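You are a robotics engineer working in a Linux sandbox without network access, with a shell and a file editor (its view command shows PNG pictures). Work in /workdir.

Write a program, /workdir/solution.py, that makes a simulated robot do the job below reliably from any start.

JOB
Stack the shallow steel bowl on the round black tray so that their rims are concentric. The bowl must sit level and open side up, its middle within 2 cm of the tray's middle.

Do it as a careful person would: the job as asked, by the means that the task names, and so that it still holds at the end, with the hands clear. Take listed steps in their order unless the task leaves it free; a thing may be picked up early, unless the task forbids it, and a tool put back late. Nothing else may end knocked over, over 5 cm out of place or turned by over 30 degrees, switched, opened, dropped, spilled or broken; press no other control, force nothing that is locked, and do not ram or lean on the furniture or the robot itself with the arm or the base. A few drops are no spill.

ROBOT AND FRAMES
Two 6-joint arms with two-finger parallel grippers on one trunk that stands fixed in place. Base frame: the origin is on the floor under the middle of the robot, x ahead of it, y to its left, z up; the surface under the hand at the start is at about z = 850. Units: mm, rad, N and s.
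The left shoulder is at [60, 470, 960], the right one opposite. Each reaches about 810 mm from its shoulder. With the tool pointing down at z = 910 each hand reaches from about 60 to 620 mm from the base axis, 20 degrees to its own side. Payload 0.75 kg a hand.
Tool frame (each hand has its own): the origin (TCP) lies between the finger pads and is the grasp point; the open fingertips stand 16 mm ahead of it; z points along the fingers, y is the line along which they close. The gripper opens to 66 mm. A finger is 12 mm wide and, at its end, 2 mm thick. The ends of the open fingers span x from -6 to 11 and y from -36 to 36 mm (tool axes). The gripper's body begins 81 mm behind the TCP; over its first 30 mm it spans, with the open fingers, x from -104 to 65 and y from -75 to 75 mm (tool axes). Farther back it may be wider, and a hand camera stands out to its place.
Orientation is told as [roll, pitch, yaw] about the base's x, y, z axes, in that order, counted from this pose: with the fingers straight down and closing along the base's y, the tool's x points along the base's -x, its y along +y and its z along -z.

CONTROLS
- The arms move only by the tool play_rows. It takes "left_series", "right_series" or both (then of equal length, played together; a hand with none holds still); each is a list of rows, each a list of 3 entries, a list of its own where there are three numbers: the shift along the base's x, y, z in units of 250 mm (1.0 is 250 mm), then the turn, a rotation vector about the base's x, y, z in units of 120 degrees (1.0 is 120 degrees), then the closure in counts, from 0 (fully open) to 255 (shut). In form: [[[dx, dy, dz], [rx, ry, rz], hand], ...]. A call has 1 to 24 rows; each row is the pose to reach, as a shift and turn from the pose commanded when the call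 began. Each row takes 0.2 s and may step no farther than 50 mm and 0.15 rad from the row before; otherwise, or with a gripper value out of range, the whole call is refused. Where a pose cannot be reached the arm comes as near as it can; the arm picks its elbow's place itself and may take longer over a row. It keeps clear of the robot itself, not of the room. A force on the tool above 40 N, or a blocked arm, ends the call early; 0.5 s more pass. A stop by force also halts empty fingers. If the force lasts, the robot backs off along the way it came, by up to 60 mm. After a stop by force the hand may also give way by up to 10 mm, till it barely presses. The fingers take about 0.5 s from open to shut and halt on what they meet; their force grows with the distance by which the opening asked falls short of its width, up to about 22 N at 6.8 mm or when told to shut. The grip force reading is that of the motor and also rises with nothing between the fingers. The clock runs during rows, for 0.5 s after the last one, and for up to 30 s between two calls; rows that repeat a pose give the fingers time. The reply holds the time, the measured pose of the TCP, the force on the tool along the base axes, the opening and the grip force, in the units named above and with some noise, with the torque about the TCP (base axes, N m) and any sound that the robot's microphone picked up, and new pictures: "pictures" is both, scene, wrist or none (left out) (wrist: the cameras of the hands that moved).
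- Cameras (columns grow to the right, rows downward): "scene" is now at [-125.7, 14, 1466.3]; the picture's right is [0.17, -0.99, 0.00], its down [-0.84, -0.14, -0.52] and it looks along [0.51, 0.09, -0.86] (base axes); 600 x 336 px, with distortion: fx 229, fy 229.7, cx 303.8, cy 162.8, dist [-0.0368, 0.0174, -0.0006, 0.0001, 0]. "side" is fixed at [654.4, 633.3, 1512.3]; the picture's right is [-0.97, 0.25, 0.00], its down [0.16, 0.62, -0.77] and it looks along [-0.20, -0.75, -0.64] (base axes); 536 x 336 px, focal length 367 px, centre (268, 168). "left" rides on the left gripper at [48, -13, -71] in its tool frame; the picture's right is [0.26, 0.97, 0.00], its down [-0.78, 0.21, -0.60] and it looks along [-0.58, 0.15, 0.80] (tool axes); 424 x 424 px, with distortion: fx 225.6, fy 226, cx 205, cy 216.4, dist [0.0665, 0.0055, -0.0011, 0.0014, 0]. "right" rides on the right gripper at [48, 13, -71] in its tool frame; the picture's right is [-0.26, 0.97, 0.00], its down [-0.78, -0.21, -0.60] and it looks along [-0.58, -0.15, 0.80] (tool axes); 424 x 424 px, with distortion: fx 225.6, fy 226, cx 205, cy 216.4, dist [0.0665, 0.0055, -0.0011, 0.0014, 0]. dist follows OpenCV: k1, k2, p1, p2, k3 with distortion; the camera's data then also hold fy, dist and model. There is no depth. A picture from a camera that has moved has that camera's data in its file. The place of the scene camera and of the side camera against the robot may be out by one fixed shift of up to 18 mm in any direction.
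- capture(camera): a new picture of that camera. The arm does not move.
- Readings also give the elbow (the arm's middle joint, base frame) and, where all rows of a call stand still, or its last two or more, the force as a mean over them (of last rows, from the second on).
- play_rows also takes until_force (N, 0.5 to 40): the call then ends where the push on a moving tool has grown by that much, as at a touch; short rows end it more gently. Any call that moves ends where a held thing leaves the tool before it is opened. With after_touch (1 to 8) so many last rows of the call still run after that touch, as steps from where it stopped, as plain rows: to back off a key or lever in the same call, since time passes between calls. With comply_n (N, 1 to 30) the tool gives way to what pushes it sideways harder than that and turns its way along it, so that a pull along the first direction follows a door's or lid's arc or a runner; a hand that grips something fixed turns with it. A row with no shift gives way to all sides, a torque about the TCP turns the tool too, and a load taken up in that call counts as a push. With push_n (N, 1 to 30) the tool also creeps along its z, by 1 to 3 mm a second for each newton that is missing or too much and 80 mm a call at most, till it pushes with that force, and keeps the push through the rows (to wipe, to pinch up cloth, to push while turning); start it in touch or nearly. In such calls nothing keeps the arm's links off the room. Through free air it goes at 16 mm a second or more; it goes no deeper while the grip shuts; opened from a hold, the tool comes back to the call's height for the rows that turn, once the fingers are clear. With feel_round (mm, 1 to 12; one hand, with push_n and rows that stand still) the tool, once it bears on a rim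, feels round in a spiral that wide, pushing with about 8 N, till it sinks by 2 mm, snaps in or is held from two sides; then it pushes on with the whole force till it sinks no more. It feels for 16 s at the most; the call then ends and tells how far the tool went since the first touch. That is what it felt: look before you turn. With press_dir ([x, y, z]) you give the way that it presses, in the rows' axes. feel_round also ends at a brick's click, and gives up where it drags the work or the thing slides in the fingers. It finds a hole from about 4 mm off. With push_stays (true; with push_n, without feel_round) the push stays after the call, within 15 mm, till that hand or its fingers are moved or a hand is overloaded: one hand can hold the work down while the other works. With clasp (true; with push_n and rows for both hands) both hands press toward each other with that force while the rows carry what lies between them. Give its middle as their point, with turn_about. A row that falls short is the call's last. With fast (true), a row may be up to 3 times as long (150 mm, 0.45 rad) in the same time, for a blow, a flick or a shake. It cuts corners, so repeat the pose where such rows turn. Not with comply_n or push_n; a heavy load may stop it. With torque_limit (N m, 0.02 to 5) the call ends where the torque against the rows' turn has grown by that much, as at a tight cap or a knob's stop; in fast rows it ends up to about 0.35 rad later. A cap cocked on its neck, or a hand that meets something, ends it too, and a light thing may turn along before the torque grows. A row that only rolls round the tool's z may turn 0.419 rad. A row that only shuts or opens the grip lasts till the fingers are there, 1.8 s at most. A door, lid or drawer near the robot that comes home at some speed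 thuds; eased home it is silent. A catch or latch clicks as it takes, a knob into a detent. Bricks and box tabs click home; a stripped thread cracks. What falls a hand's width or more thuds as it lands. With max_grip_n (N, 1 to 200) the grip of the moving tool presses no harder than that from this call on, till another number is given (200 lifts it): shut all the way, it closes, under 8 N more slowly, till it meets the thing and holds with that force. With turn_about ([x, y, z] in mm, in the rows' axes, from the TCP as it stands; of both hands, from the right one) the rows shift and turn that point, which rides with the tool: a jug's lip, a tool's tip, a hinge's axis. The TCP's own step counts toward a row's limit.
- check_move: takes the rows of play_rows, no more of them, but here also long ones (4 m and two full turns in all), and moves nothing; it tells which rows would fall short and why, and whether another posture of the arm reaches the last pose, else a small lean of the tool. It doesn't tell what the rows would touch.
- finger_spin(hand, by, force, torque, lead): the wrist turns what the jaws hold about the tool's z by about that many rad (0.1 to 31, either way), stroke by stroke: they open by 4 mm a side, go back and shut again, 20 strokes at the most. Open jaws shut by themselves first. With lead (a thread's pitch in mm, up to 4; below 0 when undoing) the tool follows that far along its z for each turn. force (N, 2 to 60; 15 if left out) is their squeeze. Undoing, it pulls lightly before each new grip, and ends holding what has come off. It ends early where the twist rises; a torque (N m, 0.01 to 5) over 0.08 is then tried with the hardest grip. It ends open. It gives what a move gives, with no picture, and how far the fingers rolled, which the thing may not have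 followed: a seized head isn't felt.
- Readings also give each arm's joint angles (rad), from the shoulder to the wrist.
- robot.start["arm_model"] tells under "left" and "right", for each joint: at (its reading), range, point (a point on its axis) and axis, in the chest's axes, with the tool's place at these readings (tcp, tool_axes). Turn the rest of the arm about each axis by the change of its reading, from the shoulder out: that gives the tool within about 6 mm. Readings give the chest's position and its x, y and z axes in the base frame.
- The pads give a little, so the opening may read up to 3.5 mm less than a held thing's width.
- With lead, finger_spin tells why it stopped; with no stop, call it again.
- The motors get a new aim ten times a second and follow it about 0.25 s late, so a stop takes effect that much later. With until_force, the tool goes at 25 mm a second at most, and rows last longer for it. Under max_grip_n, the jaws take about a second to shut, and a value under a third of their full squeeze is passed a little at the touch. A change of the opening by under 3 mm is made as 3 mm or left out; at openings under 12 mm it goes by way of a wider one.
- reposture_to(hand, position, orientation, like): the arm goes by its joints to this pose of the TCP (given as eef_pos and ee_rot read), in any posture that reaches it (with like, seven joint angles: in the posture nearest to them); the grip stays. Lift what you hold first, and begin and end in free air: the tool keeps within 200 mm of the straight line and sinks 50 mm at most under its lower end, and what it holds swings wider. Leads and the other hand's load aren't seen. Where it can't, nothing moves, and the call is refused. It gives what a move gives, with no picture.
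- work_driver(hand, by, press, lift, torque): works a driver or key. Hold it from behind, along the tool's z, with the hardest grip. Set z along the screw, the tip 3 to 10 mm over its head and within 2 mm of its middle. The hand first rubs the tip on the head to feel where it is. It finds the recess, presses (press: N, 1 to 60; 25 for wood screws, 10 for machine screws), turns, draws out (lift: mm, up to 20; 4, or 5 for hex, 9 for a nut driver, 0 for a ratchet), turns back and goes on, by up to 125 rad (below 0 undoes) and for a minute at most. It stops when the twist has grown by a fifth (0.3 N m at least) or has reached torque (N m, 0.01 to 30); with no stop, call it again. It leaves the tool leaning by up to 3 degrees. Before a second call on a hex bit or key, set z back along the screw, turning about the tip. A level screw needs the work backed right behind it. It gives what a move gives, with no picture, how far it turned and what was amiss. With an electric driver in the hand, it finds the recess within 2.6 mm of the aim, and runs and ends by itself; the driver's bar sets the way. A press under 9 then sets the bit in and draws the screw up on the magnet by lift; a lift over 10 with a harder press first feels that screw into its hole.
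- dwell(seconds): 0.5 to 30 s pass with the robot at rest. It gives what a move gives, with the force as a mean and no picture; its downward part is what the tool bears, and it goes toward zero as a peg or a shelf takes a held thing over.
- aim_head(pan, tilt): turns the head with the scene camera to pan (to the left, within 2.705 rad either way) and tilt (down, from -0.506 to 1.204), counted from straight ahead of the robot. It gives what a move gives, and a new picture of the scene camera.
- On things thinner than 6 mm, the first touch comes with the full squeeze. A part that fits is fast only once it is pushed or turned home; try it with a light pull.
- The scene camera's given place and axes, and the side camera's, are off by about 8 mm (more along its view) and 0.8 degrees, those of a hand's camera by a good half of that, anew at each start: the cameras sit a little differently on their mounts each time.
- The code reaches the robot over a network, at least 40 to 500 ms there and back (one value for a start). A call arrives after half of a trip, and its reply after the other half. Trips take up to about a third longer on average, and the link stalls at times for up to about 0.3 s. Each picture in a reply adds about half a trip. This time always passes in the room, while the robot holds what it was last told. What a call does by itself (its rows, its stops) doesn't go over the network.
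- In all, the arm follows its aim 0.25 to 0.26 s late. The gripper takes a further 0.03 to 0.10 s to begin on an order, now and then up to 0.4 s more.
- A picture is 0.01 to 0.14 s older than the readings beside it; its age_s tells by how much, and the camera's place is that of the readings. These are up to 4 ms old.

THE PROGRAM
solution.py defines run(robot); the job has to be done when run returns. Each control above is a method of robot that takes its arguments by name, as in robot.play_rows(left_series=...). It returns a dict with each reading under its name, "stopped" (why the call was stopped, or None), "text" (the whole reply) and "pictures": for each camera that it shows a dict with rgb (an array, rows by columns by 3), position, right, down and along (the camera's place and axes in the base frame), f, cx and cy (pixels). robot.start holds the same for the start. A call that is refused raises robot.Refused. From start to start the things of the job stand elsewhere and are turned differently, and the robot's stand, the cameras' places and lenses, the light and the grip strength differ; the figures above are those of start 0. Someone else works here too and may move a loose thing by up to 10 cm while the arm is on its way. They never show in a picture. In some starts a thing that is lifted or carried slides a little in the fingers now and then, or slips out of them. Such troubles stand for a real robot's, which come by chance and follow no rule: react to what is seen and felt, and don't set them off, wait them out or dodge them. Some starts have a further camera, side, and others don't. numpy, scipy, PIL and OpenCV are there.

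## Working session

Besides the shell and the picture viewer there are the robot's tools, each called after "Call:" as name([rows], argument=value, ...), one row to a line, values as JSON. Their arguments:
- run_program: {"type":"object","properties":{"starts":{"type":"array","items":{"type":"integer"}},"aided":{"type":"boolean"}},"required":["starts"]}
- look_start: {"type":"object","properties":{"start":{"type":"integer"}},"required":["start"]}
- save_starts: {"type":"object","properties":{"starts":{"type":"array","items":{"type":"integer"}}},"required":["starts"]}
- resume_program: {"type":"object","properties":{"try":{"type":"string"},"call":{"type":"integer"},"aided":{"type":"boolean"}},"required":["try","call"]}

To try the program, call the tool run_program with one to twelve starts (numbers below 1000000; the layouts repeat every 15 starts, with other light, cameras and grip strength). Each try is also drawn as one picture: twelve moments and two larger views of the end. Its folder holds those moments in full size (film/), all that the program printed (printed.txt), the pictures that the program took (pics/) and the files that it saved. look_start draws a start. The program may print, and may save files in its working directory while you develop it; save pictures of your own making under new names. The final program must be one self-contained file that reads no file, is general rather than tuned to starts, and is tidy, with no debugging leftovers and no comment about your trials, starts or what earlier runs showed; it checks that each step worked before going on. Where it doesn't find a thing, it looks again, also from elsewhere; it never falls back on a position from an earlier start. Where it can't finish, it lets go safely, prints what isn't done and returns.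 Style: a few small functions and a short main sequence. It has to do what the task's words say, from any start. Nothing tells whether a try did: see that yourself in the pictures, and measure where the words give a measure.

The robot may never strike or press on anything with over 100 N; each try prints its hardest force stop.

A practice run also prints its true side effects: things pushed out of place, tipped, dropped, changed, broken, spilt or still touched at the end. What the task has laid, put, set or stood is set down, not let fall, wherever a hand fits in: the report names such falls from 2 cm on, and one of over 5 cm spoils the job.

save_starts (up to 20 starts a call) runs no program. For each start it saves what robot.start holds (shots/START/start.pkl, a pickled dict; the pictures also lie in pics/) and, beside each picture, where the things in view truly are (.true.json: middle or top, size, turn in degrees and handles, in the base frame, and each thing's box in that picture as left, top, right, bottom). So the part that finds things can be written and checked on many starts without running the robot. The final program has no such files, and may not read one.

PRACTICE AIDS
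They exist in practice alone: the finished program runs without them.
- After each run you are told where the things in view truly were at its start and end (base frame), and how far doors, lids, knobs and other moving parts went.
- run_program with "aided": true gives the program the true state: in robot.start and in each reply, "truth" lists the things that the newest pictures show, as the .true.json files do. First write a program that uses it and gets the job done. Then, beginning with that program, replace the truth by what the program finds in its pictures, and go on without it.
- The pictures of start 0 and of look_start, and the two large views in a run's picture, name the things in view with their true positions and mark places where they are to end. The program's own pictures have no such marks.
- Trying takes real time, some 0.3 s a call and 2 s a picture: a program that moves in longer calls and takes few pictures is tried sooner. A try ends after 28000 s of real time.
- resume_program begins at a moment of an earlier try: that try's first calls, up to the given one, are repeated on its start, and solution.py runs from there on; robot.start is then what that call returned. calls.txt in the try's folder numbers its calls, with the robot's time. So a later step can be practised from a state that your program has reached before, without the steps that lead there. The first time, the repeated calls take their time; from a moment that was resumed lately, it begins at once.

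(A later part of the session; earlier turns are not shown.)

View /workdir/dev/w.png

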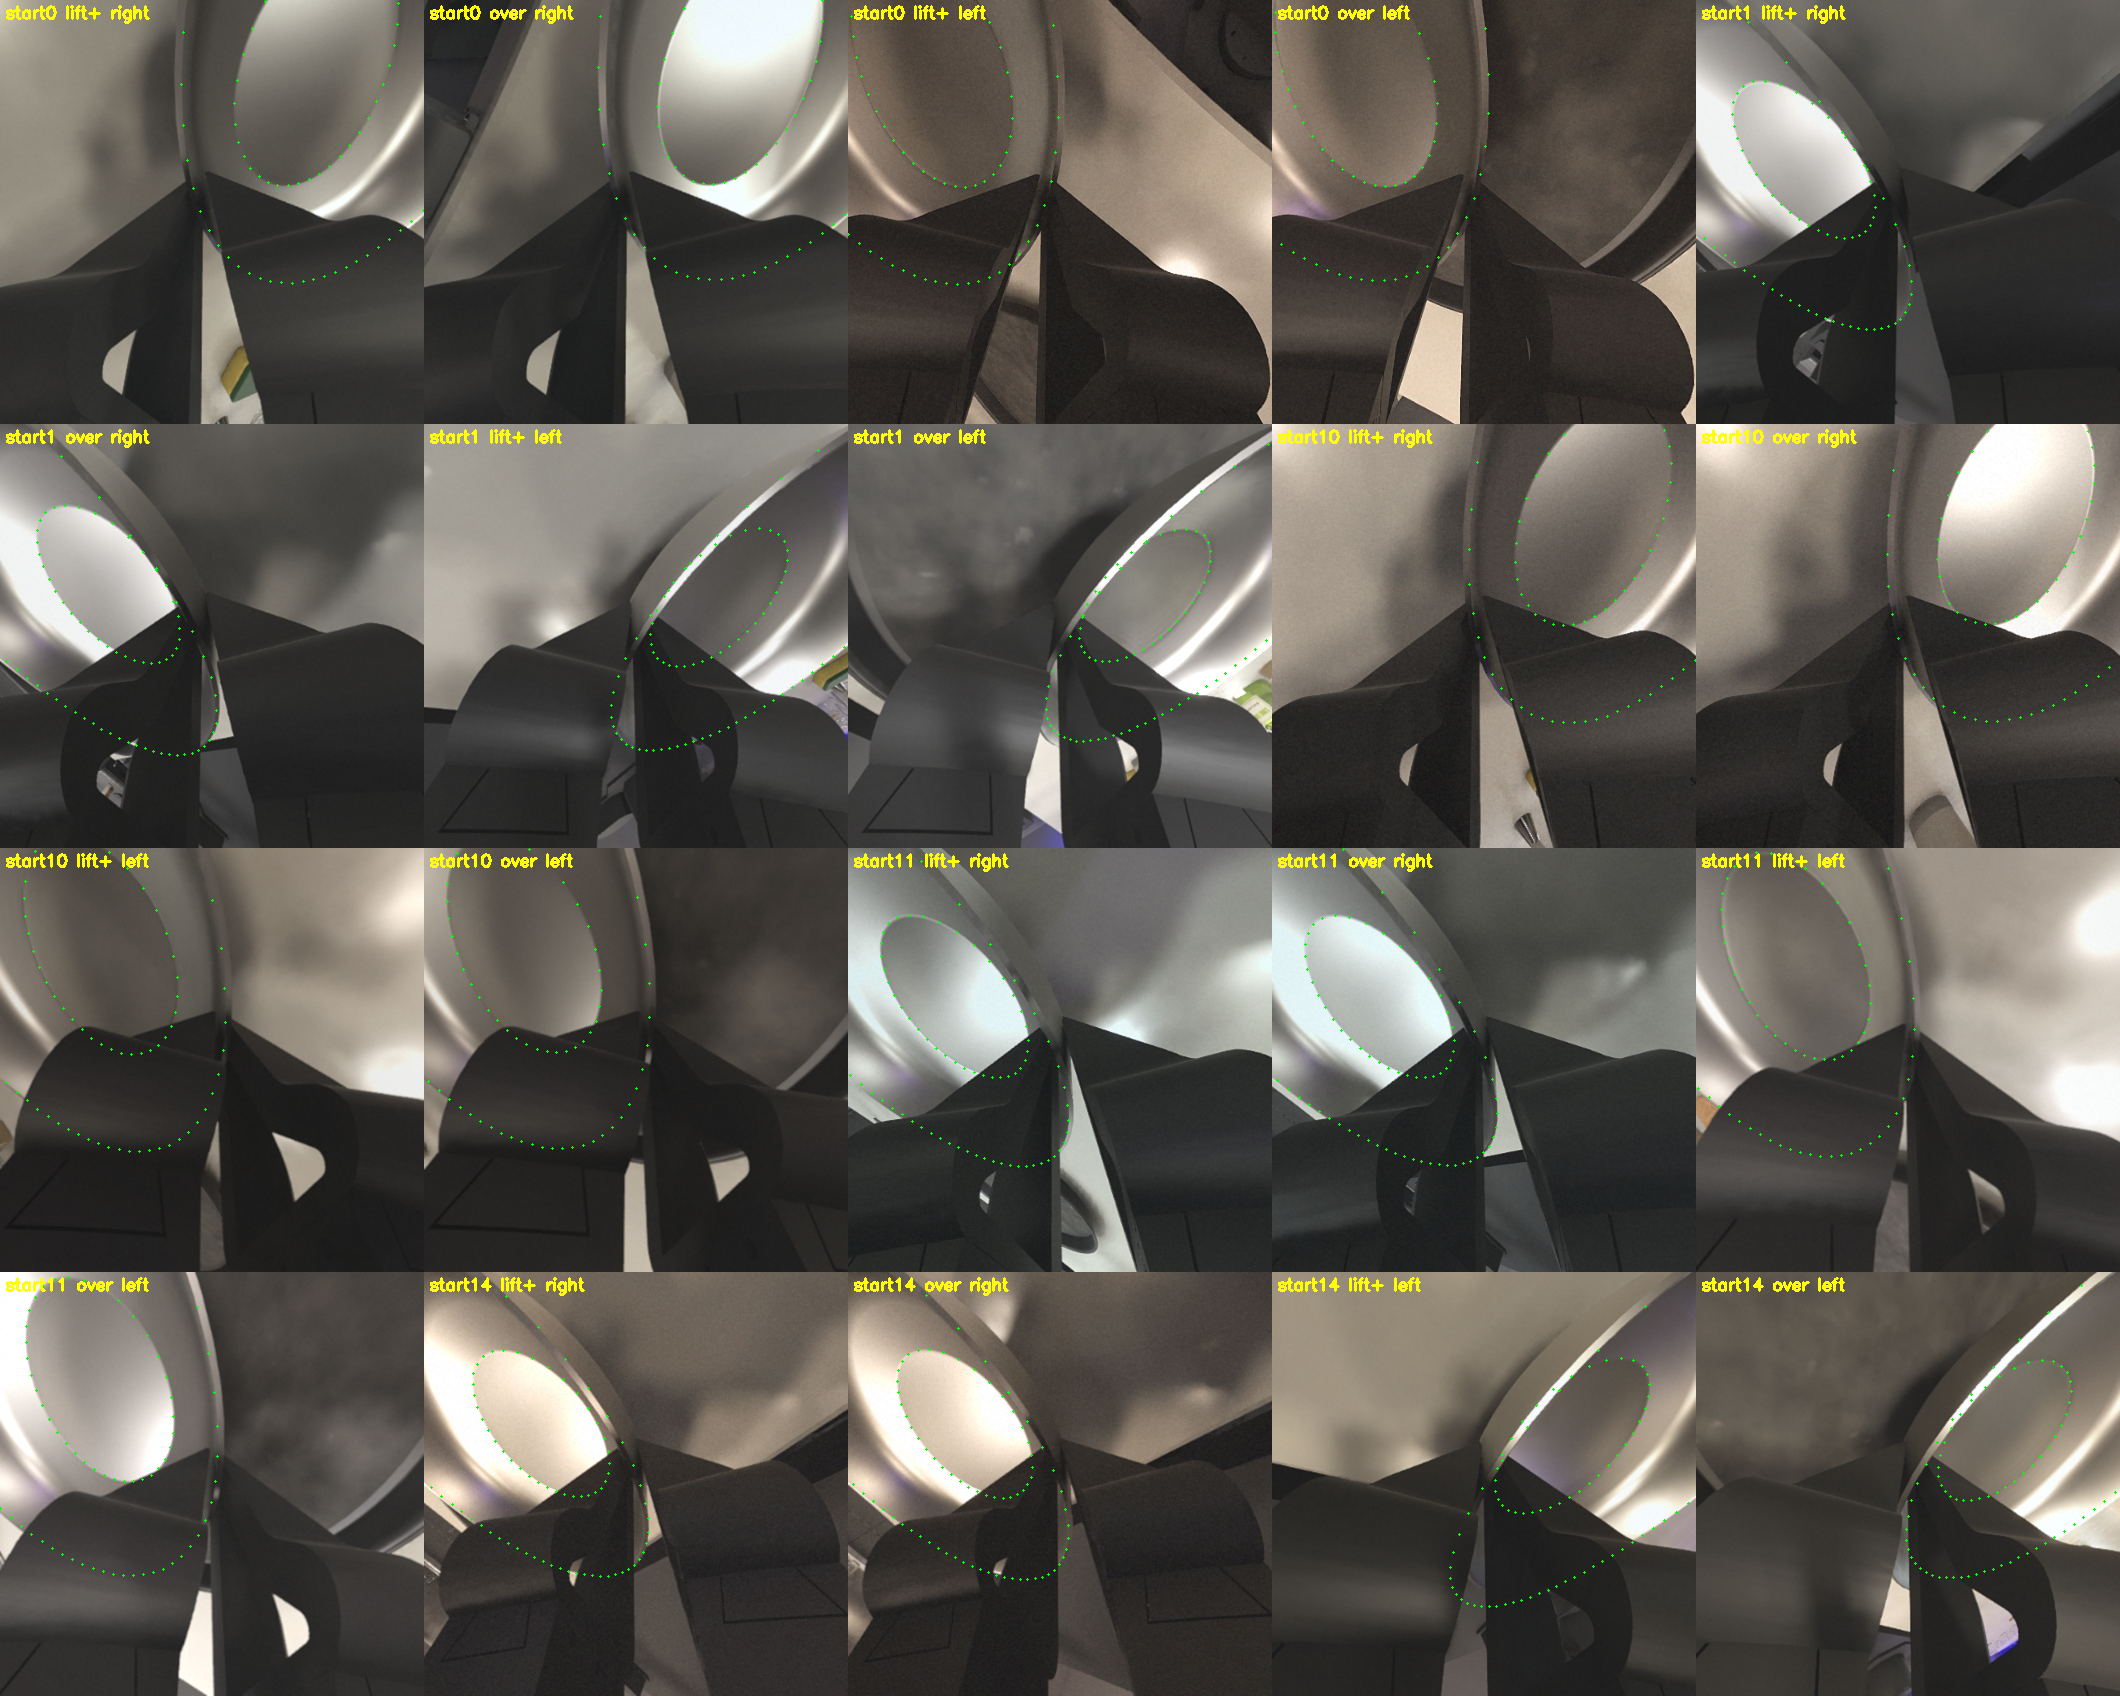

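```bash
cd /workdir; cat dev/sol.py
```

```text
"""Set the shallow steel bowl in the middle of the round black tray.

Both things are found by fitting their circular edges to the pictures. The bowl is pinched by its
wall, carried low, centred by sight and set down by touch. Where no hand reaches both things, one
hand first sets the bowl down within reach of the other. Units are mm and rad, in the base frame.
"""
from collections import namedtuple
from contextlib import suppress
from itertools import product

import cv2
import numpy as np
from numpy.linalg import norm
from scipy.spatial.transform import Rotation

UP = np.array([0.0, 0.0, 1.0])
DOWNWARD = Rotation.from_euler("y", np.pi)
SHOULDERS = {"left": np.array([60.0, 470.0, 960.0]), "right": np.array([60.0, -470.0, 960.0])}
COUNTER_HEIGHT = 850.0
WORKSPACE_MIDDLE, WORKSPACE_SPAN = np.array([500.0, 0.0, COUNTER_HEIGHT]), (350, 650)
HEAD_AIMS = ((0.05, 0.85), (0.15, 0.8), (-0.05, 0.8), (0.5, 0.85), (-0.4, 0.85), (0.0, 0.6))

# A thing shows as two circles: radius, height over its foot, and the kind of edge
# (0: any sharp edge, 1: darker inside, -1: darker outside).
BOWL = ((93.7, 51.0, 0), (51.7, 9.0, 0))
TRAY = ((173.0, 24.0, 1), (159.0, 7.0, -1))
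BOWL_RADIUS, TRAY_RADIUS, TRAY_FLOOR = BOWL[0][0], TRAY[0][0], 4.0
WALL_SLOPE = np.radians(25)
PINCH_RADIUS, PINCH_HEIGHT = 87.3, 41.0

EASY_REACH = 690        # from a shoulder to the middle of the bowl
WRIST_REACH = 595       # from a shoulder to the wrist
CARRY_HEIGHT = 40       # of the bowl's foot, enough to clear the tray's rim
TOLERANCE = 12          # between the two middles, leaving room for errors of sight
ROUNDS = 12
OPEN, AJAR, SHUT = 0, 60, 255
CELL = 5                # size of a cell in the map of the counter, which begins at MAP_CORNER
MAP_CORNER, MAP_CELLS = np.array([0.0, -800.0]), (200, 320)

Fit = namedtuple("Fit", "foot normal score")
Scene = namedtuple("Scene", "tray bowl cells to_edge to_clutter")


class Setback(Exception):
    """A step did not work out, and the job has to go on from a new look."""


def unit(v):
    return v / (norm(v, axis=-1, keepdims=True) + 1e-9)


def at_height(point, z):
    return np.r_[point[:2], z]


def apart(a, b):
    """Distance seen from above."""
    return norm((a - b)[..., :2], axis=-1)


# ---------------------------------------------------------------- finding round things

def project(pic, points):
    rays = points - pic["position"]
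    depth = np.maximum(rays @ pic["along"], 1.0)
    x, y = (np.clip(rays @ pic[axis] / depth, -2, 2) for axis in ("right", "down"))
    k1, k2, p1, p2, k3 = pic.get("dist", np.zeros(5))
    r2 = x * x + y * y
    gain = 1 + r2 * (k1 + r2 * (k2 + r2 * k3))
    u = x * gain + 2 * p1 * x * y + p2 * (r2 + 2 * x * x)
    v = y * gain + 2 * p2 * x * y + p1 * (r2 + 2 * y * y)
    return np.stack([pic["cx"] + pic["f"] * u, pic["cy"] + pic.get("fy", pic["f"]) * v], -1)


def sample(image, pixels):
    return cv2.remap(image, pixels.astype(np.float32), None, cv2.INTER_LINEAR)


def gradient(image):
    return cv2.Sobel(image, cv2.CV_32F, 1, 0) / 8, cv2.Sobel(image, cv2.CV_32F, 0, 1) / 8


def edge_field(rgb):
    """Per pixel, the direction of any sharp edge and of a dark-to-light step, free of contrast."""
    light = np.log(rgb.astype(np.float32) + 50)
    fine = cv2.GaussianBlur(light, (0, 0), 0.8)
    gx, gy = gradient(fine - cv2.GaussianBlur(light, (0, 0), 3.0))
    xx, yy, xy = (gx * gx).mean(2), (gy * gy).mean(2), (gx * gy).mean(2)
    peak = cv2.dilate(xx + yy, np.ones((5, 5))) + 0.008 ** 2
    sx, sy = gradient(fine.mean(2))
    step = np.sqrt(cv2.dilate(sx * sx + sy * sy, np.ones((5, 5))) + 0.05 ** 2)
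    return np.dstack([(xx - yy) / peak, 2 * xy / peak, sx / step, sy / step])


def outline(pic, shape, poses, points_per_mm=1.0):
    """Pixels, outward directions and edge kinds of a shape at poses (x, y, z, lean x, lean y)."""
    normal = unit(np.c_[poses[:, 3:], np.ones(len(poses))])[:, None]
    u = unit(np.cross([0, 1, 0], normal))
    v = np.cross(normal, u)
    pixels, outward, kinds = [], [], []
    for radius, height, kind in shape:
        a = np.linspace(0, 2 * np.pi, int(radius * points_per_mm), endpoint=False)[:, None]
        middle = poses[:, None, :3] + height * normal
        ring = project(pic, middle + radius * (np.cos(a) * u + np.sin(a) * v))
        pixels.append(ring)
        outward.append(unit(np.roll(ring, -1, 1) - np.roll(ring, 1, 1))[..., ::-1] * [-1, 1])
        kinds += [kind] * len(a)
    return np.hstack(pixels), np.hstack(outward), np.array(kinds)


def support(field, pixels, outward, kinds):
    """How well the picture's edges agree with each point of an outline, from -1 to 1."""
    f, nx, ny = sample(field, pixels), outward[..., 0], outward[..., 1]
    plain = f[..., 0] * (nx * nx - ny * ny) + f[..., 1] * 2 * nx * ny
    return np.where(kinds == 0, plain, kinds * (f[..., 2] * nx + f[..., 3] * ny))


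def match(pic, field, shape, poses):
    """Score of each pose. The rim has to show, so that a mere disc is not taken for a bowl."""
    both, rim = (support(field, *outline(pic, part, poses)).mean(1) for part in (shape, shape[:1]))
    return np.minimum(both, rim + 0.1)


def refine(pic, field, shape, pose, prior, spread, widths):
    """Draw a pose to the edges within ever smaller pixel widths, loosely tied to a prior."""
    for width in widths:
        pixels, outward, kinds = outline(pic, shape, pose[None])
        shifts = np.linspace(-width, width, 25)[:, None]
        found = support(field, pixels + shifts[..., None] * outward, outward, kinds)
        best = (found * (1 - 0.5 * (shifts / width) ** 2)).argmax(0)
        edges, trust = pixels + shifts[best] * outward, found.max(0).clip(0)
        for _ in range(3):
            nudged = np.vstack([pose, pose + 0.01 * np.diag(spread)])
            miss = ((outline(pic, shape, nudged)[0] - edges) * outward).sum(-1)
            slope = (miss[1:] - miss[0]) / 0.01
            weighted = slope * 0.3 * trust ** 2 / (1 + (miss[0] / (0.4 * width)) ** 2)
            pose = pose - spread * np.linalg.solve(weighted @ slope.T + np.eye(5),
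                                                   weighted @ miss[0] + (pose - prior) / spread)
    return pose


def find(pic, shape, middle, span, rise, lean, normal=UP):
    """Best fit within span of middle, for a thing that may lie off by about rise and lean."""
    field = edge_field(pic["rgb"])
    distance = norm(middle - pic["position"])
    blur = max(1.2, 2.5 * pic["f"] / distance)
    soft = cv2.GaussianBlur(field, (0, 0), blur)
    step = 1.3 * blur * distance / pic["f"]
    prior = np.r_[middle, normal[:2] / normal[2]]
    xs, ys = (np.arange(-half, half + 1, step) for half in np.broadcast_to(span, 2))
    grid = prior + [(x, y, -x * prior[3] - y * prior[4], 0, 0) for x, y in product(xs, ys)]
    rises = (-rise, 0, rise) if rise > 10 else (0,)
    leans = (-lean, 0, lean) if lean > 0.03 else (0,)
    offsets = list(product([0], [0], rises, leans, leans))
    spread, widths = np.array([100, 100, rise, lean, lean]), blur * np.repeat([3, 2, 1.5, 1], 2)
    poses = []
    for offset in offsets:
        rough = np.concatenate([support(soft, *outline(pic, shape, part + offset, 0.4)).mean(1)
                                for part in np.array_split(grid, len(grid) // 2000 + 1)])
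        for _ in range(36 // len(offsets)):
            seed = grid[rough.argmax()]
            rough[apart(grid, seed) < 2.5 * step] = -1
            poses.append(refine(pic, field, shape, seed + offset, seed, spread, widths))
    scores = match(pic, field, shape, np.array(poses))
    pose = poses[scores.argmax()]
    return Fit(pose[:3], unit(np.r_[pose[3:], 1]), scores.max())


# ---------------------------------------------------------------- surveying and planning

def map_counter(pic, tray, bowl):
    """The scene, with each map cell's distance to the counter's edge and to other things."""
    xs, ys = np.indices(MAP_CELLS) * CELL + MAP_CORNER[:, None, None]
    cells = np.dstack([xs, ys, np.full(MAP_CELLS, tray.foot[2])])
    light = cv2.GaussianBlur(np.log(pic["rgb"].astype(np.float32) + 50), (0, 0), 1.0)
    smooth = sample(np.uint8(np.hypot(*gradient(light)).max(2) < 0.04), project(pic, cells))
    labels = cv2.connectedComponents(smooth, connectivity=4)[1]
    bare = np.uint8(labels == np.bincount(labels[labels > 0]).argmax())
    counter = cv2.fillConvexPoly(np.zeros_like(bare), cv2.convexHull(cv2.findNonZero(bare)), 1)
    to_edge = CELL * cv2.distanceTransform(counter, cv2.DIST_L2, 5)
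    harmless = (smooth > 0) | (to_edge < 40)
    for fit, (radius, height, _) in ((tray, TRAY[0]), (bowl, BOWL[0])):
        ray = fit.foot + height * UP - pic["position"]
        behind_rim = fit.foot - ray * height / ray[2]
        harmless |= (apart(cells, fit.foot) < radius + 40) | (apart(cells, behind_rim) < radius + 25)
    harmless = cv2.medianBlur(np.uint8(harmless), 3)
    to_clutter = CELL * cv2.distanceTransform(harmless, cv2.DIST_L2, 5).clip(0, 100)
    return Scene(tray, bowl, cells, to_edge, to_clutter)


def read_map(grid, points):
    index = ((points[..., :2] - MAP_CORNER) / CELL).astype(int).clip(0, np.array(MAP_CELLS) - 1)
    return grid[index[..., 0], index[..., 1]]


def survey(robot, first_aim):
    """Find tray and bowl with the head's camera, trying other aims till both are seen."""
    for pan, tilt in HEAD_AIMS[first_aim:] + HEAD_AIMS[:first_aim]:
        pic = robot.aim_head(pan=pan, tilt=tilt)["pictures"]["scene"]
        tray = find(pic, TRAY, WORKSPACE_MIDDLE, WORKSPACE_SPAN, 16, 0.01)
        bowl = find(pic, BOWL, at_height(WORKSPACE_MIDDLE, tray.foot[2] + 2), WORKSPACE_SPAN, 4, 0.01)
        if bowl.score < 0.28:  # it may lie aslant on the tray's rim
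            bowl = find(pic, BOWL, tray.foot + 12 * UP, 260, 8, 0.22)
        if tray.score > 0.25 and bowl.score > 0.28:
            return map_counter(pic, tray, bowl)
    raise Setback("the bowl or the tray is not to be seen")


def choose_side(scene):
    """The hand that moves the bowl next, and whether it can take it all the way to the tray."""
    to_bowl, to_tray = ({side: apart(fit.foot, shoulder) for side, shoulder in SHOULDERS.items()}
                        for fit in (scene.bowl, scene.tray))
    side = min(SHOULDERS, key=lambda side: max(to_bowl[side], to_tray[side]))
    relayed = max(min(to_bowl.values()), min(to_tray.values()), EASY_REACH)
    if max(to_bowl[side], to_tray[side]) < relayed + 25:
        return side, True
    return min(to_bowl, key=to_bowl.get), False


def relay_spot(scene, tray):
    """A bare place on the counter that both hands reach."""
    room = np.minimum.reduce([scene.to_edge + 10, scene.to_clutter,
                              apart(scene.cells, tray.foot) - TRAY_RADIUS])
    reach = np.maximum(*(apart(scene.cells, shoulder) for shoulder in SHOULDERS.values()))
    cost = (0.3 * reach + (reach - EASY_REACH).clip(0)
            + 0.5 * (150 - room).clip(0) + 3 * (BOWL_RADIUS + 15 - room).clip(0))
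    return scene.cells[np.unravel_index(cost.argmin(), MAP_CELLS)]


def heading_to(side, point):
    x, y, _ = point - SHOULDERS[side]
    return np.arctan2(y, x)


def pinch_pose(foot, heading, roll, normal=UP):
    """Tool pose on the wall of a bowl whose middle lies along heading from the fingers.

    roll, 1 or -1, tells which way round the hand is.
    """
    inward = unit(np.cross([-np.sin(heading), np.cos(heading), 0], normal))
    z = inward * np.sin(WALL_SLOPE) - normal * np.cos(WALL_SLOPE)
    y = roll * (inward * np.cos(WALL_SLOPE) + normal * np.sin(WALL_SLOPE))
    position = foot - PINCH_RADIUS * inward + PINCH_HEIGHT * normal
    return position, Rotation.from_matrix(np.c_[np.cross(y, z), y, z])


def choose_pinch(scene, side):
    """Heading and roll that are in reach and keep the hand off the tray's rim and other things."""
    straight = heading_to(side, scene.bowl.foot)
    body = [(x, y, -95) for x in np.linspace(-104, 72, 9) for y in np.linspace(-75, 75, 7)]

    def cost(choice):
        heading, roll = choice
        position, turn = pinch_pose(scene.bowl.foot, heading, roll)
        wrist, outer_tip = position + turn.apply([(0, 0, -200), (0, -26 * roll, 16)])
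        body_room = read_map(scene.to_clutter, position + turn.apply(body))
        tip_room = abs(apart(outer_tip, scene.tray.foot) - TRAY_RADIUS + 5)
        camera_inward = roll * SHOULDERS[side][1] > 0
        return (20 * abs(heading - straight) + 2 * camera_inward + 0.4 * max(0, 50 - body_room.min())
                + 2 * max(0, 25 - tip_room) + 5 * max(0, norm(wrist - SHOULDERS[side]) - WRIST_REACH))

    headings = np.clip(straight + np.linspace(-0.9, 0.9, 13), -1.45, 1.45)
    return min(product(headings, (1, -1)), key=cost)


# ---------------------------------------------------------------- moving

class Hand:
    """One arm, and how it holds the bowl."""

    def __init__(self, robot, side):
        self.robot, self.side, self.reading = robot, side, robot.start
        self.grip, self.heading, self.roll, self.trim = OPEN, 0.0, 1, Rotation.identity()

    @property
    def position(self):
        return np.array(self.reading[self.side + "_eef_pos"])

    @property
    def turn(self):
        return Rotation.from_euler("xyz", self.reading[self.side + "_ee_rot"]) * DOWNWARD

    @property
    def holds(self):
        return self.grip == SHUT and 1.0 < self.reading[self.side + "_finger_gap"] < 12.0

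    @property
    def foot(self):
        """Where the foot of the held bowl is."""
        return self.position - pinch_pose(np.zeros(3), self.heading, self.roll)[0]

    def move(self, position, turn, step=35, rests=1):
        """Go straight to a pose. A repeat makes up for what the soft joints fell short by."""
        shift, spin = position - self.position, (turn * self.turn.inv()).as_rotvec()
        count = int(max(norm(shift) / step, norm(spin) / 0.13)) + 1
        if count + rests > 24:
            self.move(self.position + shift / 2, Rotation.from_rotvec(spin / 2) * self.turn, step, 0)
            return self.move(position, turn, step, rests)
        parts = np.minimum(np.arange(1, count + rests + 1) / count, 1)
        rows = [[(part * shift / 250).tolist(), (part * spin / np.radians(120)).tolist(), self.grip]
                for part in parts]
        self.reading = self.robot.play_rows(**{self.side + "_series": rows})
        if self.grip == SHUT and not self.holds:
            raise Setback("the bowl is not in the fingers")
        if self.reading["stopped"]:
            raise Setback(f"the {self.side} arm was stopped: {self.reading['stopped']}")

    def settle(self, position, turn, step=35):
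        """Go to a pose and check that the hand got there."""
        for _ in range(3):
            self.move(position, turn, step)
            if norm(position - self.position) < 3.5:
                break
        if norm(position - self.position) > 12:
            raise Setback(f"the {self.side} hand fell short of its aim")

    def set_grip(self, grip):
        self.grip = grip
        self.move(self.position, self.turn, rests=3)

    def picture(self):
        return self.robot.capture(camera=self.side)["pictures"][self.side]

    def holding_pose(self, foot):
        position, turn = pinch_pose(foot, self.heading, self.roll)
        return position, turn * self.trim

    def carry(self, place):
        """Lift the bowl and take it over a place, in short legs that keep its height true."""
        goal = place + CARRY_HEIGHT * UP
        self.settle(self.position + max(0, goal[2] - self.foot[2]) * UP, self.turn, step=10)
        start, goal = np.r_[self.foot, self.heading], np.r_[goal, heading_to(self.side, goal)]
        legs = int(max(apart(start, goal) / 60, abs(goal[3] - start[3]) / 0.3)) + 1
        for *foot, self.heading in np.linspace(start, goal, legs + 1)[1:]:
            self.move(*self.holding_pose(foot), step=20, rests=0)
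        self.settle(*self.holding_pose(goal[:3]), step=20)

    def lower(self, place):
        """Let the bowl down until it stands, which shows in the hand no longer following."""
        for height in (24, 20):
            self.move(*self.holding_pose(place + height * UP), step=6)
        for height in range(16, -32, -4):
            self.move(*self.holding_pose(place + height * UP), step=6)
            lag = self.foot[2] - place[2] - height
            if lag > 4:
                return self.move(self.position + 1.5 * lag * UP, self.turn)  # eases the pressure
        raise Setback("the bowl met no support")

    def withdraw(self):
        """Let go, with the bowl set down first, and wait out of the head's view."""
        if self.position[2] < COUNTER_HEIGHT + 150:
            self.set_grip(AJAR)
            self.move(self.position + self.turn.apply((0, 0, -60)) + 50 * UP, self.turn, step=20)
        self.grip = OPEN
        parked = SHOULDERS[self.side] + (210, 0, 140)
        if norm(parked - self.position) > 30:
            self.move(parked, DOWNWARD)


# ---------------------------------------------------------------- the job

def aim_pinch(hand, bowl):
    """The pinch pose for a bowl as the hand's camera sees it."""
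    position, turn = pinch_pose(bowl.foot, hand.heading, hand.roll, bowl.normal)
    hand.trim = Rotation.identity()
    if bowl.normal[2] > np.cos(np.radians(8)):  # the bowl stands level, and the lean is the hand's
        hand.trim = hand.holding_pose(bowl.foot)[1].inv() * turn
        level = Rotation.align_vectors([UP], [bowl.normal])[0]
        position = hand.position + level.apply(position - hand.position)
    return position, turn


def pick_up(hand, scene):
    """Look at the bowl from above, look again from just short of its rim, and pinch its wall."""
    hand.heading, hand.roll = choose_pinch(scene, hand.side)
    guess = at_height(scene.bowl.foot, COUNTER_HEIGHT)
    expected, turn = pinch_pose(guess, hand.heading, hand.roll)
    hand.move(expected + turn.apply((65, 55 * hand.roll, -150)), turn, rests=2)
    pic = hand.picture()
    bowl = find(pic, BOWL, guess, 70, 15, 0.07)
    if bowl.score < 0.4:
        bowl = find(pic, BOWL, guess + 10 * UP, 70, 15, 0.22)
    position, turn = aim_pinch(hand, bowl)
    if bowl.score < 0.3 or apart(position, expected) > 60:
        raise Setback("the bowl is not where it was")
    hand.grip = AJAR
    hand.settle(position + turn.apply((0, 0, -60)), turn)
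    bowl = find(hand.picture(), BOWL, bowl.foot, 30, 6, 0.02, bowl.normal)
    if bowl.score < 0.17:
        raise Setback("the bowl is not where it was")
    position, turn = aim_pinch(hand, bowl)
    hand.move(position + turn.apply((0, 0, -45)), turn, step=15)
    hand.settle(position, turn, step=15)
    hand.set_grip(SHUT)


def track_tray(robot, tray):
    """A new scene picture, and the tray in it, for it may have been moved."""
    pic = robot.capture(camera="scene")["pictures"]["scene"]
    tray = find(pic, TRAY, tray.foot, 120, 2, 0.003, tray.normal)
    if tray.score < 0.2:
        raise Setback("the tray is not where it was")
    return pic, tray


def sight_bias(pic, hand, tray, bias, height, span):
    """The offset from the head's measures to the arm's, renewed if the held bowl is seen."""
    expected = at_height(hand.foot - bias, tray.foot[2] + height)
    bowl = find(pic, BOWL, expected, span, 3, 0.06, tray.normal)
    if bowl.score > 0.25 and apart(bowl.foot, expected) < span:
        return at_height(hand.foot - bowl.foot, bias[2])
    return bias


def set_on_tray(hand, scene):
    bias = hand.foot - scene.bowl.foot
    hand.carry(scene.tray.foot + bias)
    pic, tray = track_tray(hand.robot, scene.tray)
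    bias = sight_bias(pic, hand, tray, bias, CARRY_HEIGHT, 80)
    for _ in range(3):
        hand.carry(tray.foot + bias)
        hand.lower(tray.foot + bias)
        pic, tray = track_tray(hand.robot, tray)
        bias = sight_bias(pic, hand, tray, bias, TRAY_FLOOR, 25)
        if apart(hand.foot, tray.foot + bias) < TOLERANCE / 2:
            break


def set_within_reach(hand, scene):
    bias = hand.foot - scene.bowl.foot
    spot = relay_spot(scene, scene.tray)
    hand.carry(spot + bias)
    tray = track_tray(hand.robot, scene.tray)[1]
    if apart(tray.foot, scene.tray.foot) > 15:
        spot = relay_spot(scene, tray)
        hand.carry(spot + bias)
    hand.lower(spot + bias)


def move_bowl(hands, scene):
    side, all_the_way = choose_side(scene)
    hand = hands[side]
    pick_up(hand, scene)
    counter = hand.foot[2]
    try:
        (set_on_tray if all_the_way else set_within_reach)(hand, scene)
    except (Setback, hand.robot.Refused):
        if hand.holds:
            hand.lower(at_height(hand.foot, counter))
        raise


def is_stacked(scene):
    level = scene.bowl.normal @ scene.tray.normal > np.cos(np.radians(5))
    return level and apart(scene.bowl.foot, scene.tray.foot) < TOLERANCE


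def clear(hands):
    for hand in hands.values():
        with suppress(Setback, hand.robot.Refused):
            hand.withdraw()


def run(robot):
    hands = {side: Hand(robot, side) for side in SHOULDERS}
    clear(hands)
    for attempt in range(ROUNDS):
        try:
            scene = survey(robot, attempt % 3)
            print(f"The bowl is {apart(scene.bowl.foot, scene.tray.foot):.0f} mm from the tray's middle.")
            if is_stacked(scene):
                print("Done: the bowl stands level in the middle of the tray.")
                return
            move_bowl(hands, scene)
        except (Setback, robot.Refused) as setback:
            print(f"Looking again: {setback}.")
        clear(hands)
    print("Not done: the bowl was not seen standing in the middle of the tray.")
```

```bash
cd /workdir; cat dev/hook.py; ls dev runs
```

```text
# ---- development log
_LOG=[]
_find=find
def find(pic,shape,*a):
    f=_find(pic,shape,*a)
    _LOG.append(f"   find {'bowl' if shape is BOWL else 'tray'} {'scene' if pic['rgb'].shape[1]==600 else 'wrist'} span {a[1]} foot {f.foot.round(1)} d {(f.foot-a[0]).round(1)} lean {np.degrees(f.normal[:2]).round(1)} score {f.score:.2f}")
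    return f
_move=Hand.move
def _m(self,position,turn,step=35,rests=1):
    import sys
    who='<'.join(sys._getframe(k).f_code.co_name for k in (1,2))
    try: _move(self,position,turn,step,rests)
    finally:
        r=self.reading;s=self.side
        _LOG.append(f"{r['time_s']:6.1f} {s[0]} {who:22} at {self.position.round(0)} err {(self.position-position).round(1)} {np.degrees((self.turn*turn.inv()).magnitude()):.1f}deg F {r[s+'_ft_force']} gap {r[s+'_finger_gap']} {r[s+'_gripper_force']}"+(' !! '+r['text'].replace('\n',' | ') if r.get('stopped') or 'sound' in r.get('text','') else ''))
Hand.move=_m
_run=run
def run(robot):
    try: _run(robot)
    finally: open('log.txt','w').write('\n'.join(_LOG)+'\n')
dev:
aided1.py
crop.png
crop.py
data.py
edges.png
edges.py
fit_right.png
fit_scene.png
fit_side.png
fit_tray.png
hook.py
m_left.png
m_right.png
m_scene.png
m_side.png
mont.py
s.png
shape.py
shape2.py
show.py
sol.py
t_all.py
t_chk.py
t_false.py
t_hand.py
t_held.py
t_map.py
t_over.py
t_scene.py
t_scene2.py
t_surv.py
t_tr.py
t_tray.py
t_wrist.py
vis.py
vis0.py
w.png

runs:
002_start3
003_start0
003_start1
003_start10
003_start11
003_start14
003_start2
003_start4
003_start5
003_start6
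003_start7
003_start8
003_start9
004_start11
004_start12
004_start13
005_start100
005_start101
005_start102
005_start103
005_start104
005_start105
005_start106
005_start107
005_start108
005_start109
005_start110
005_start111
```

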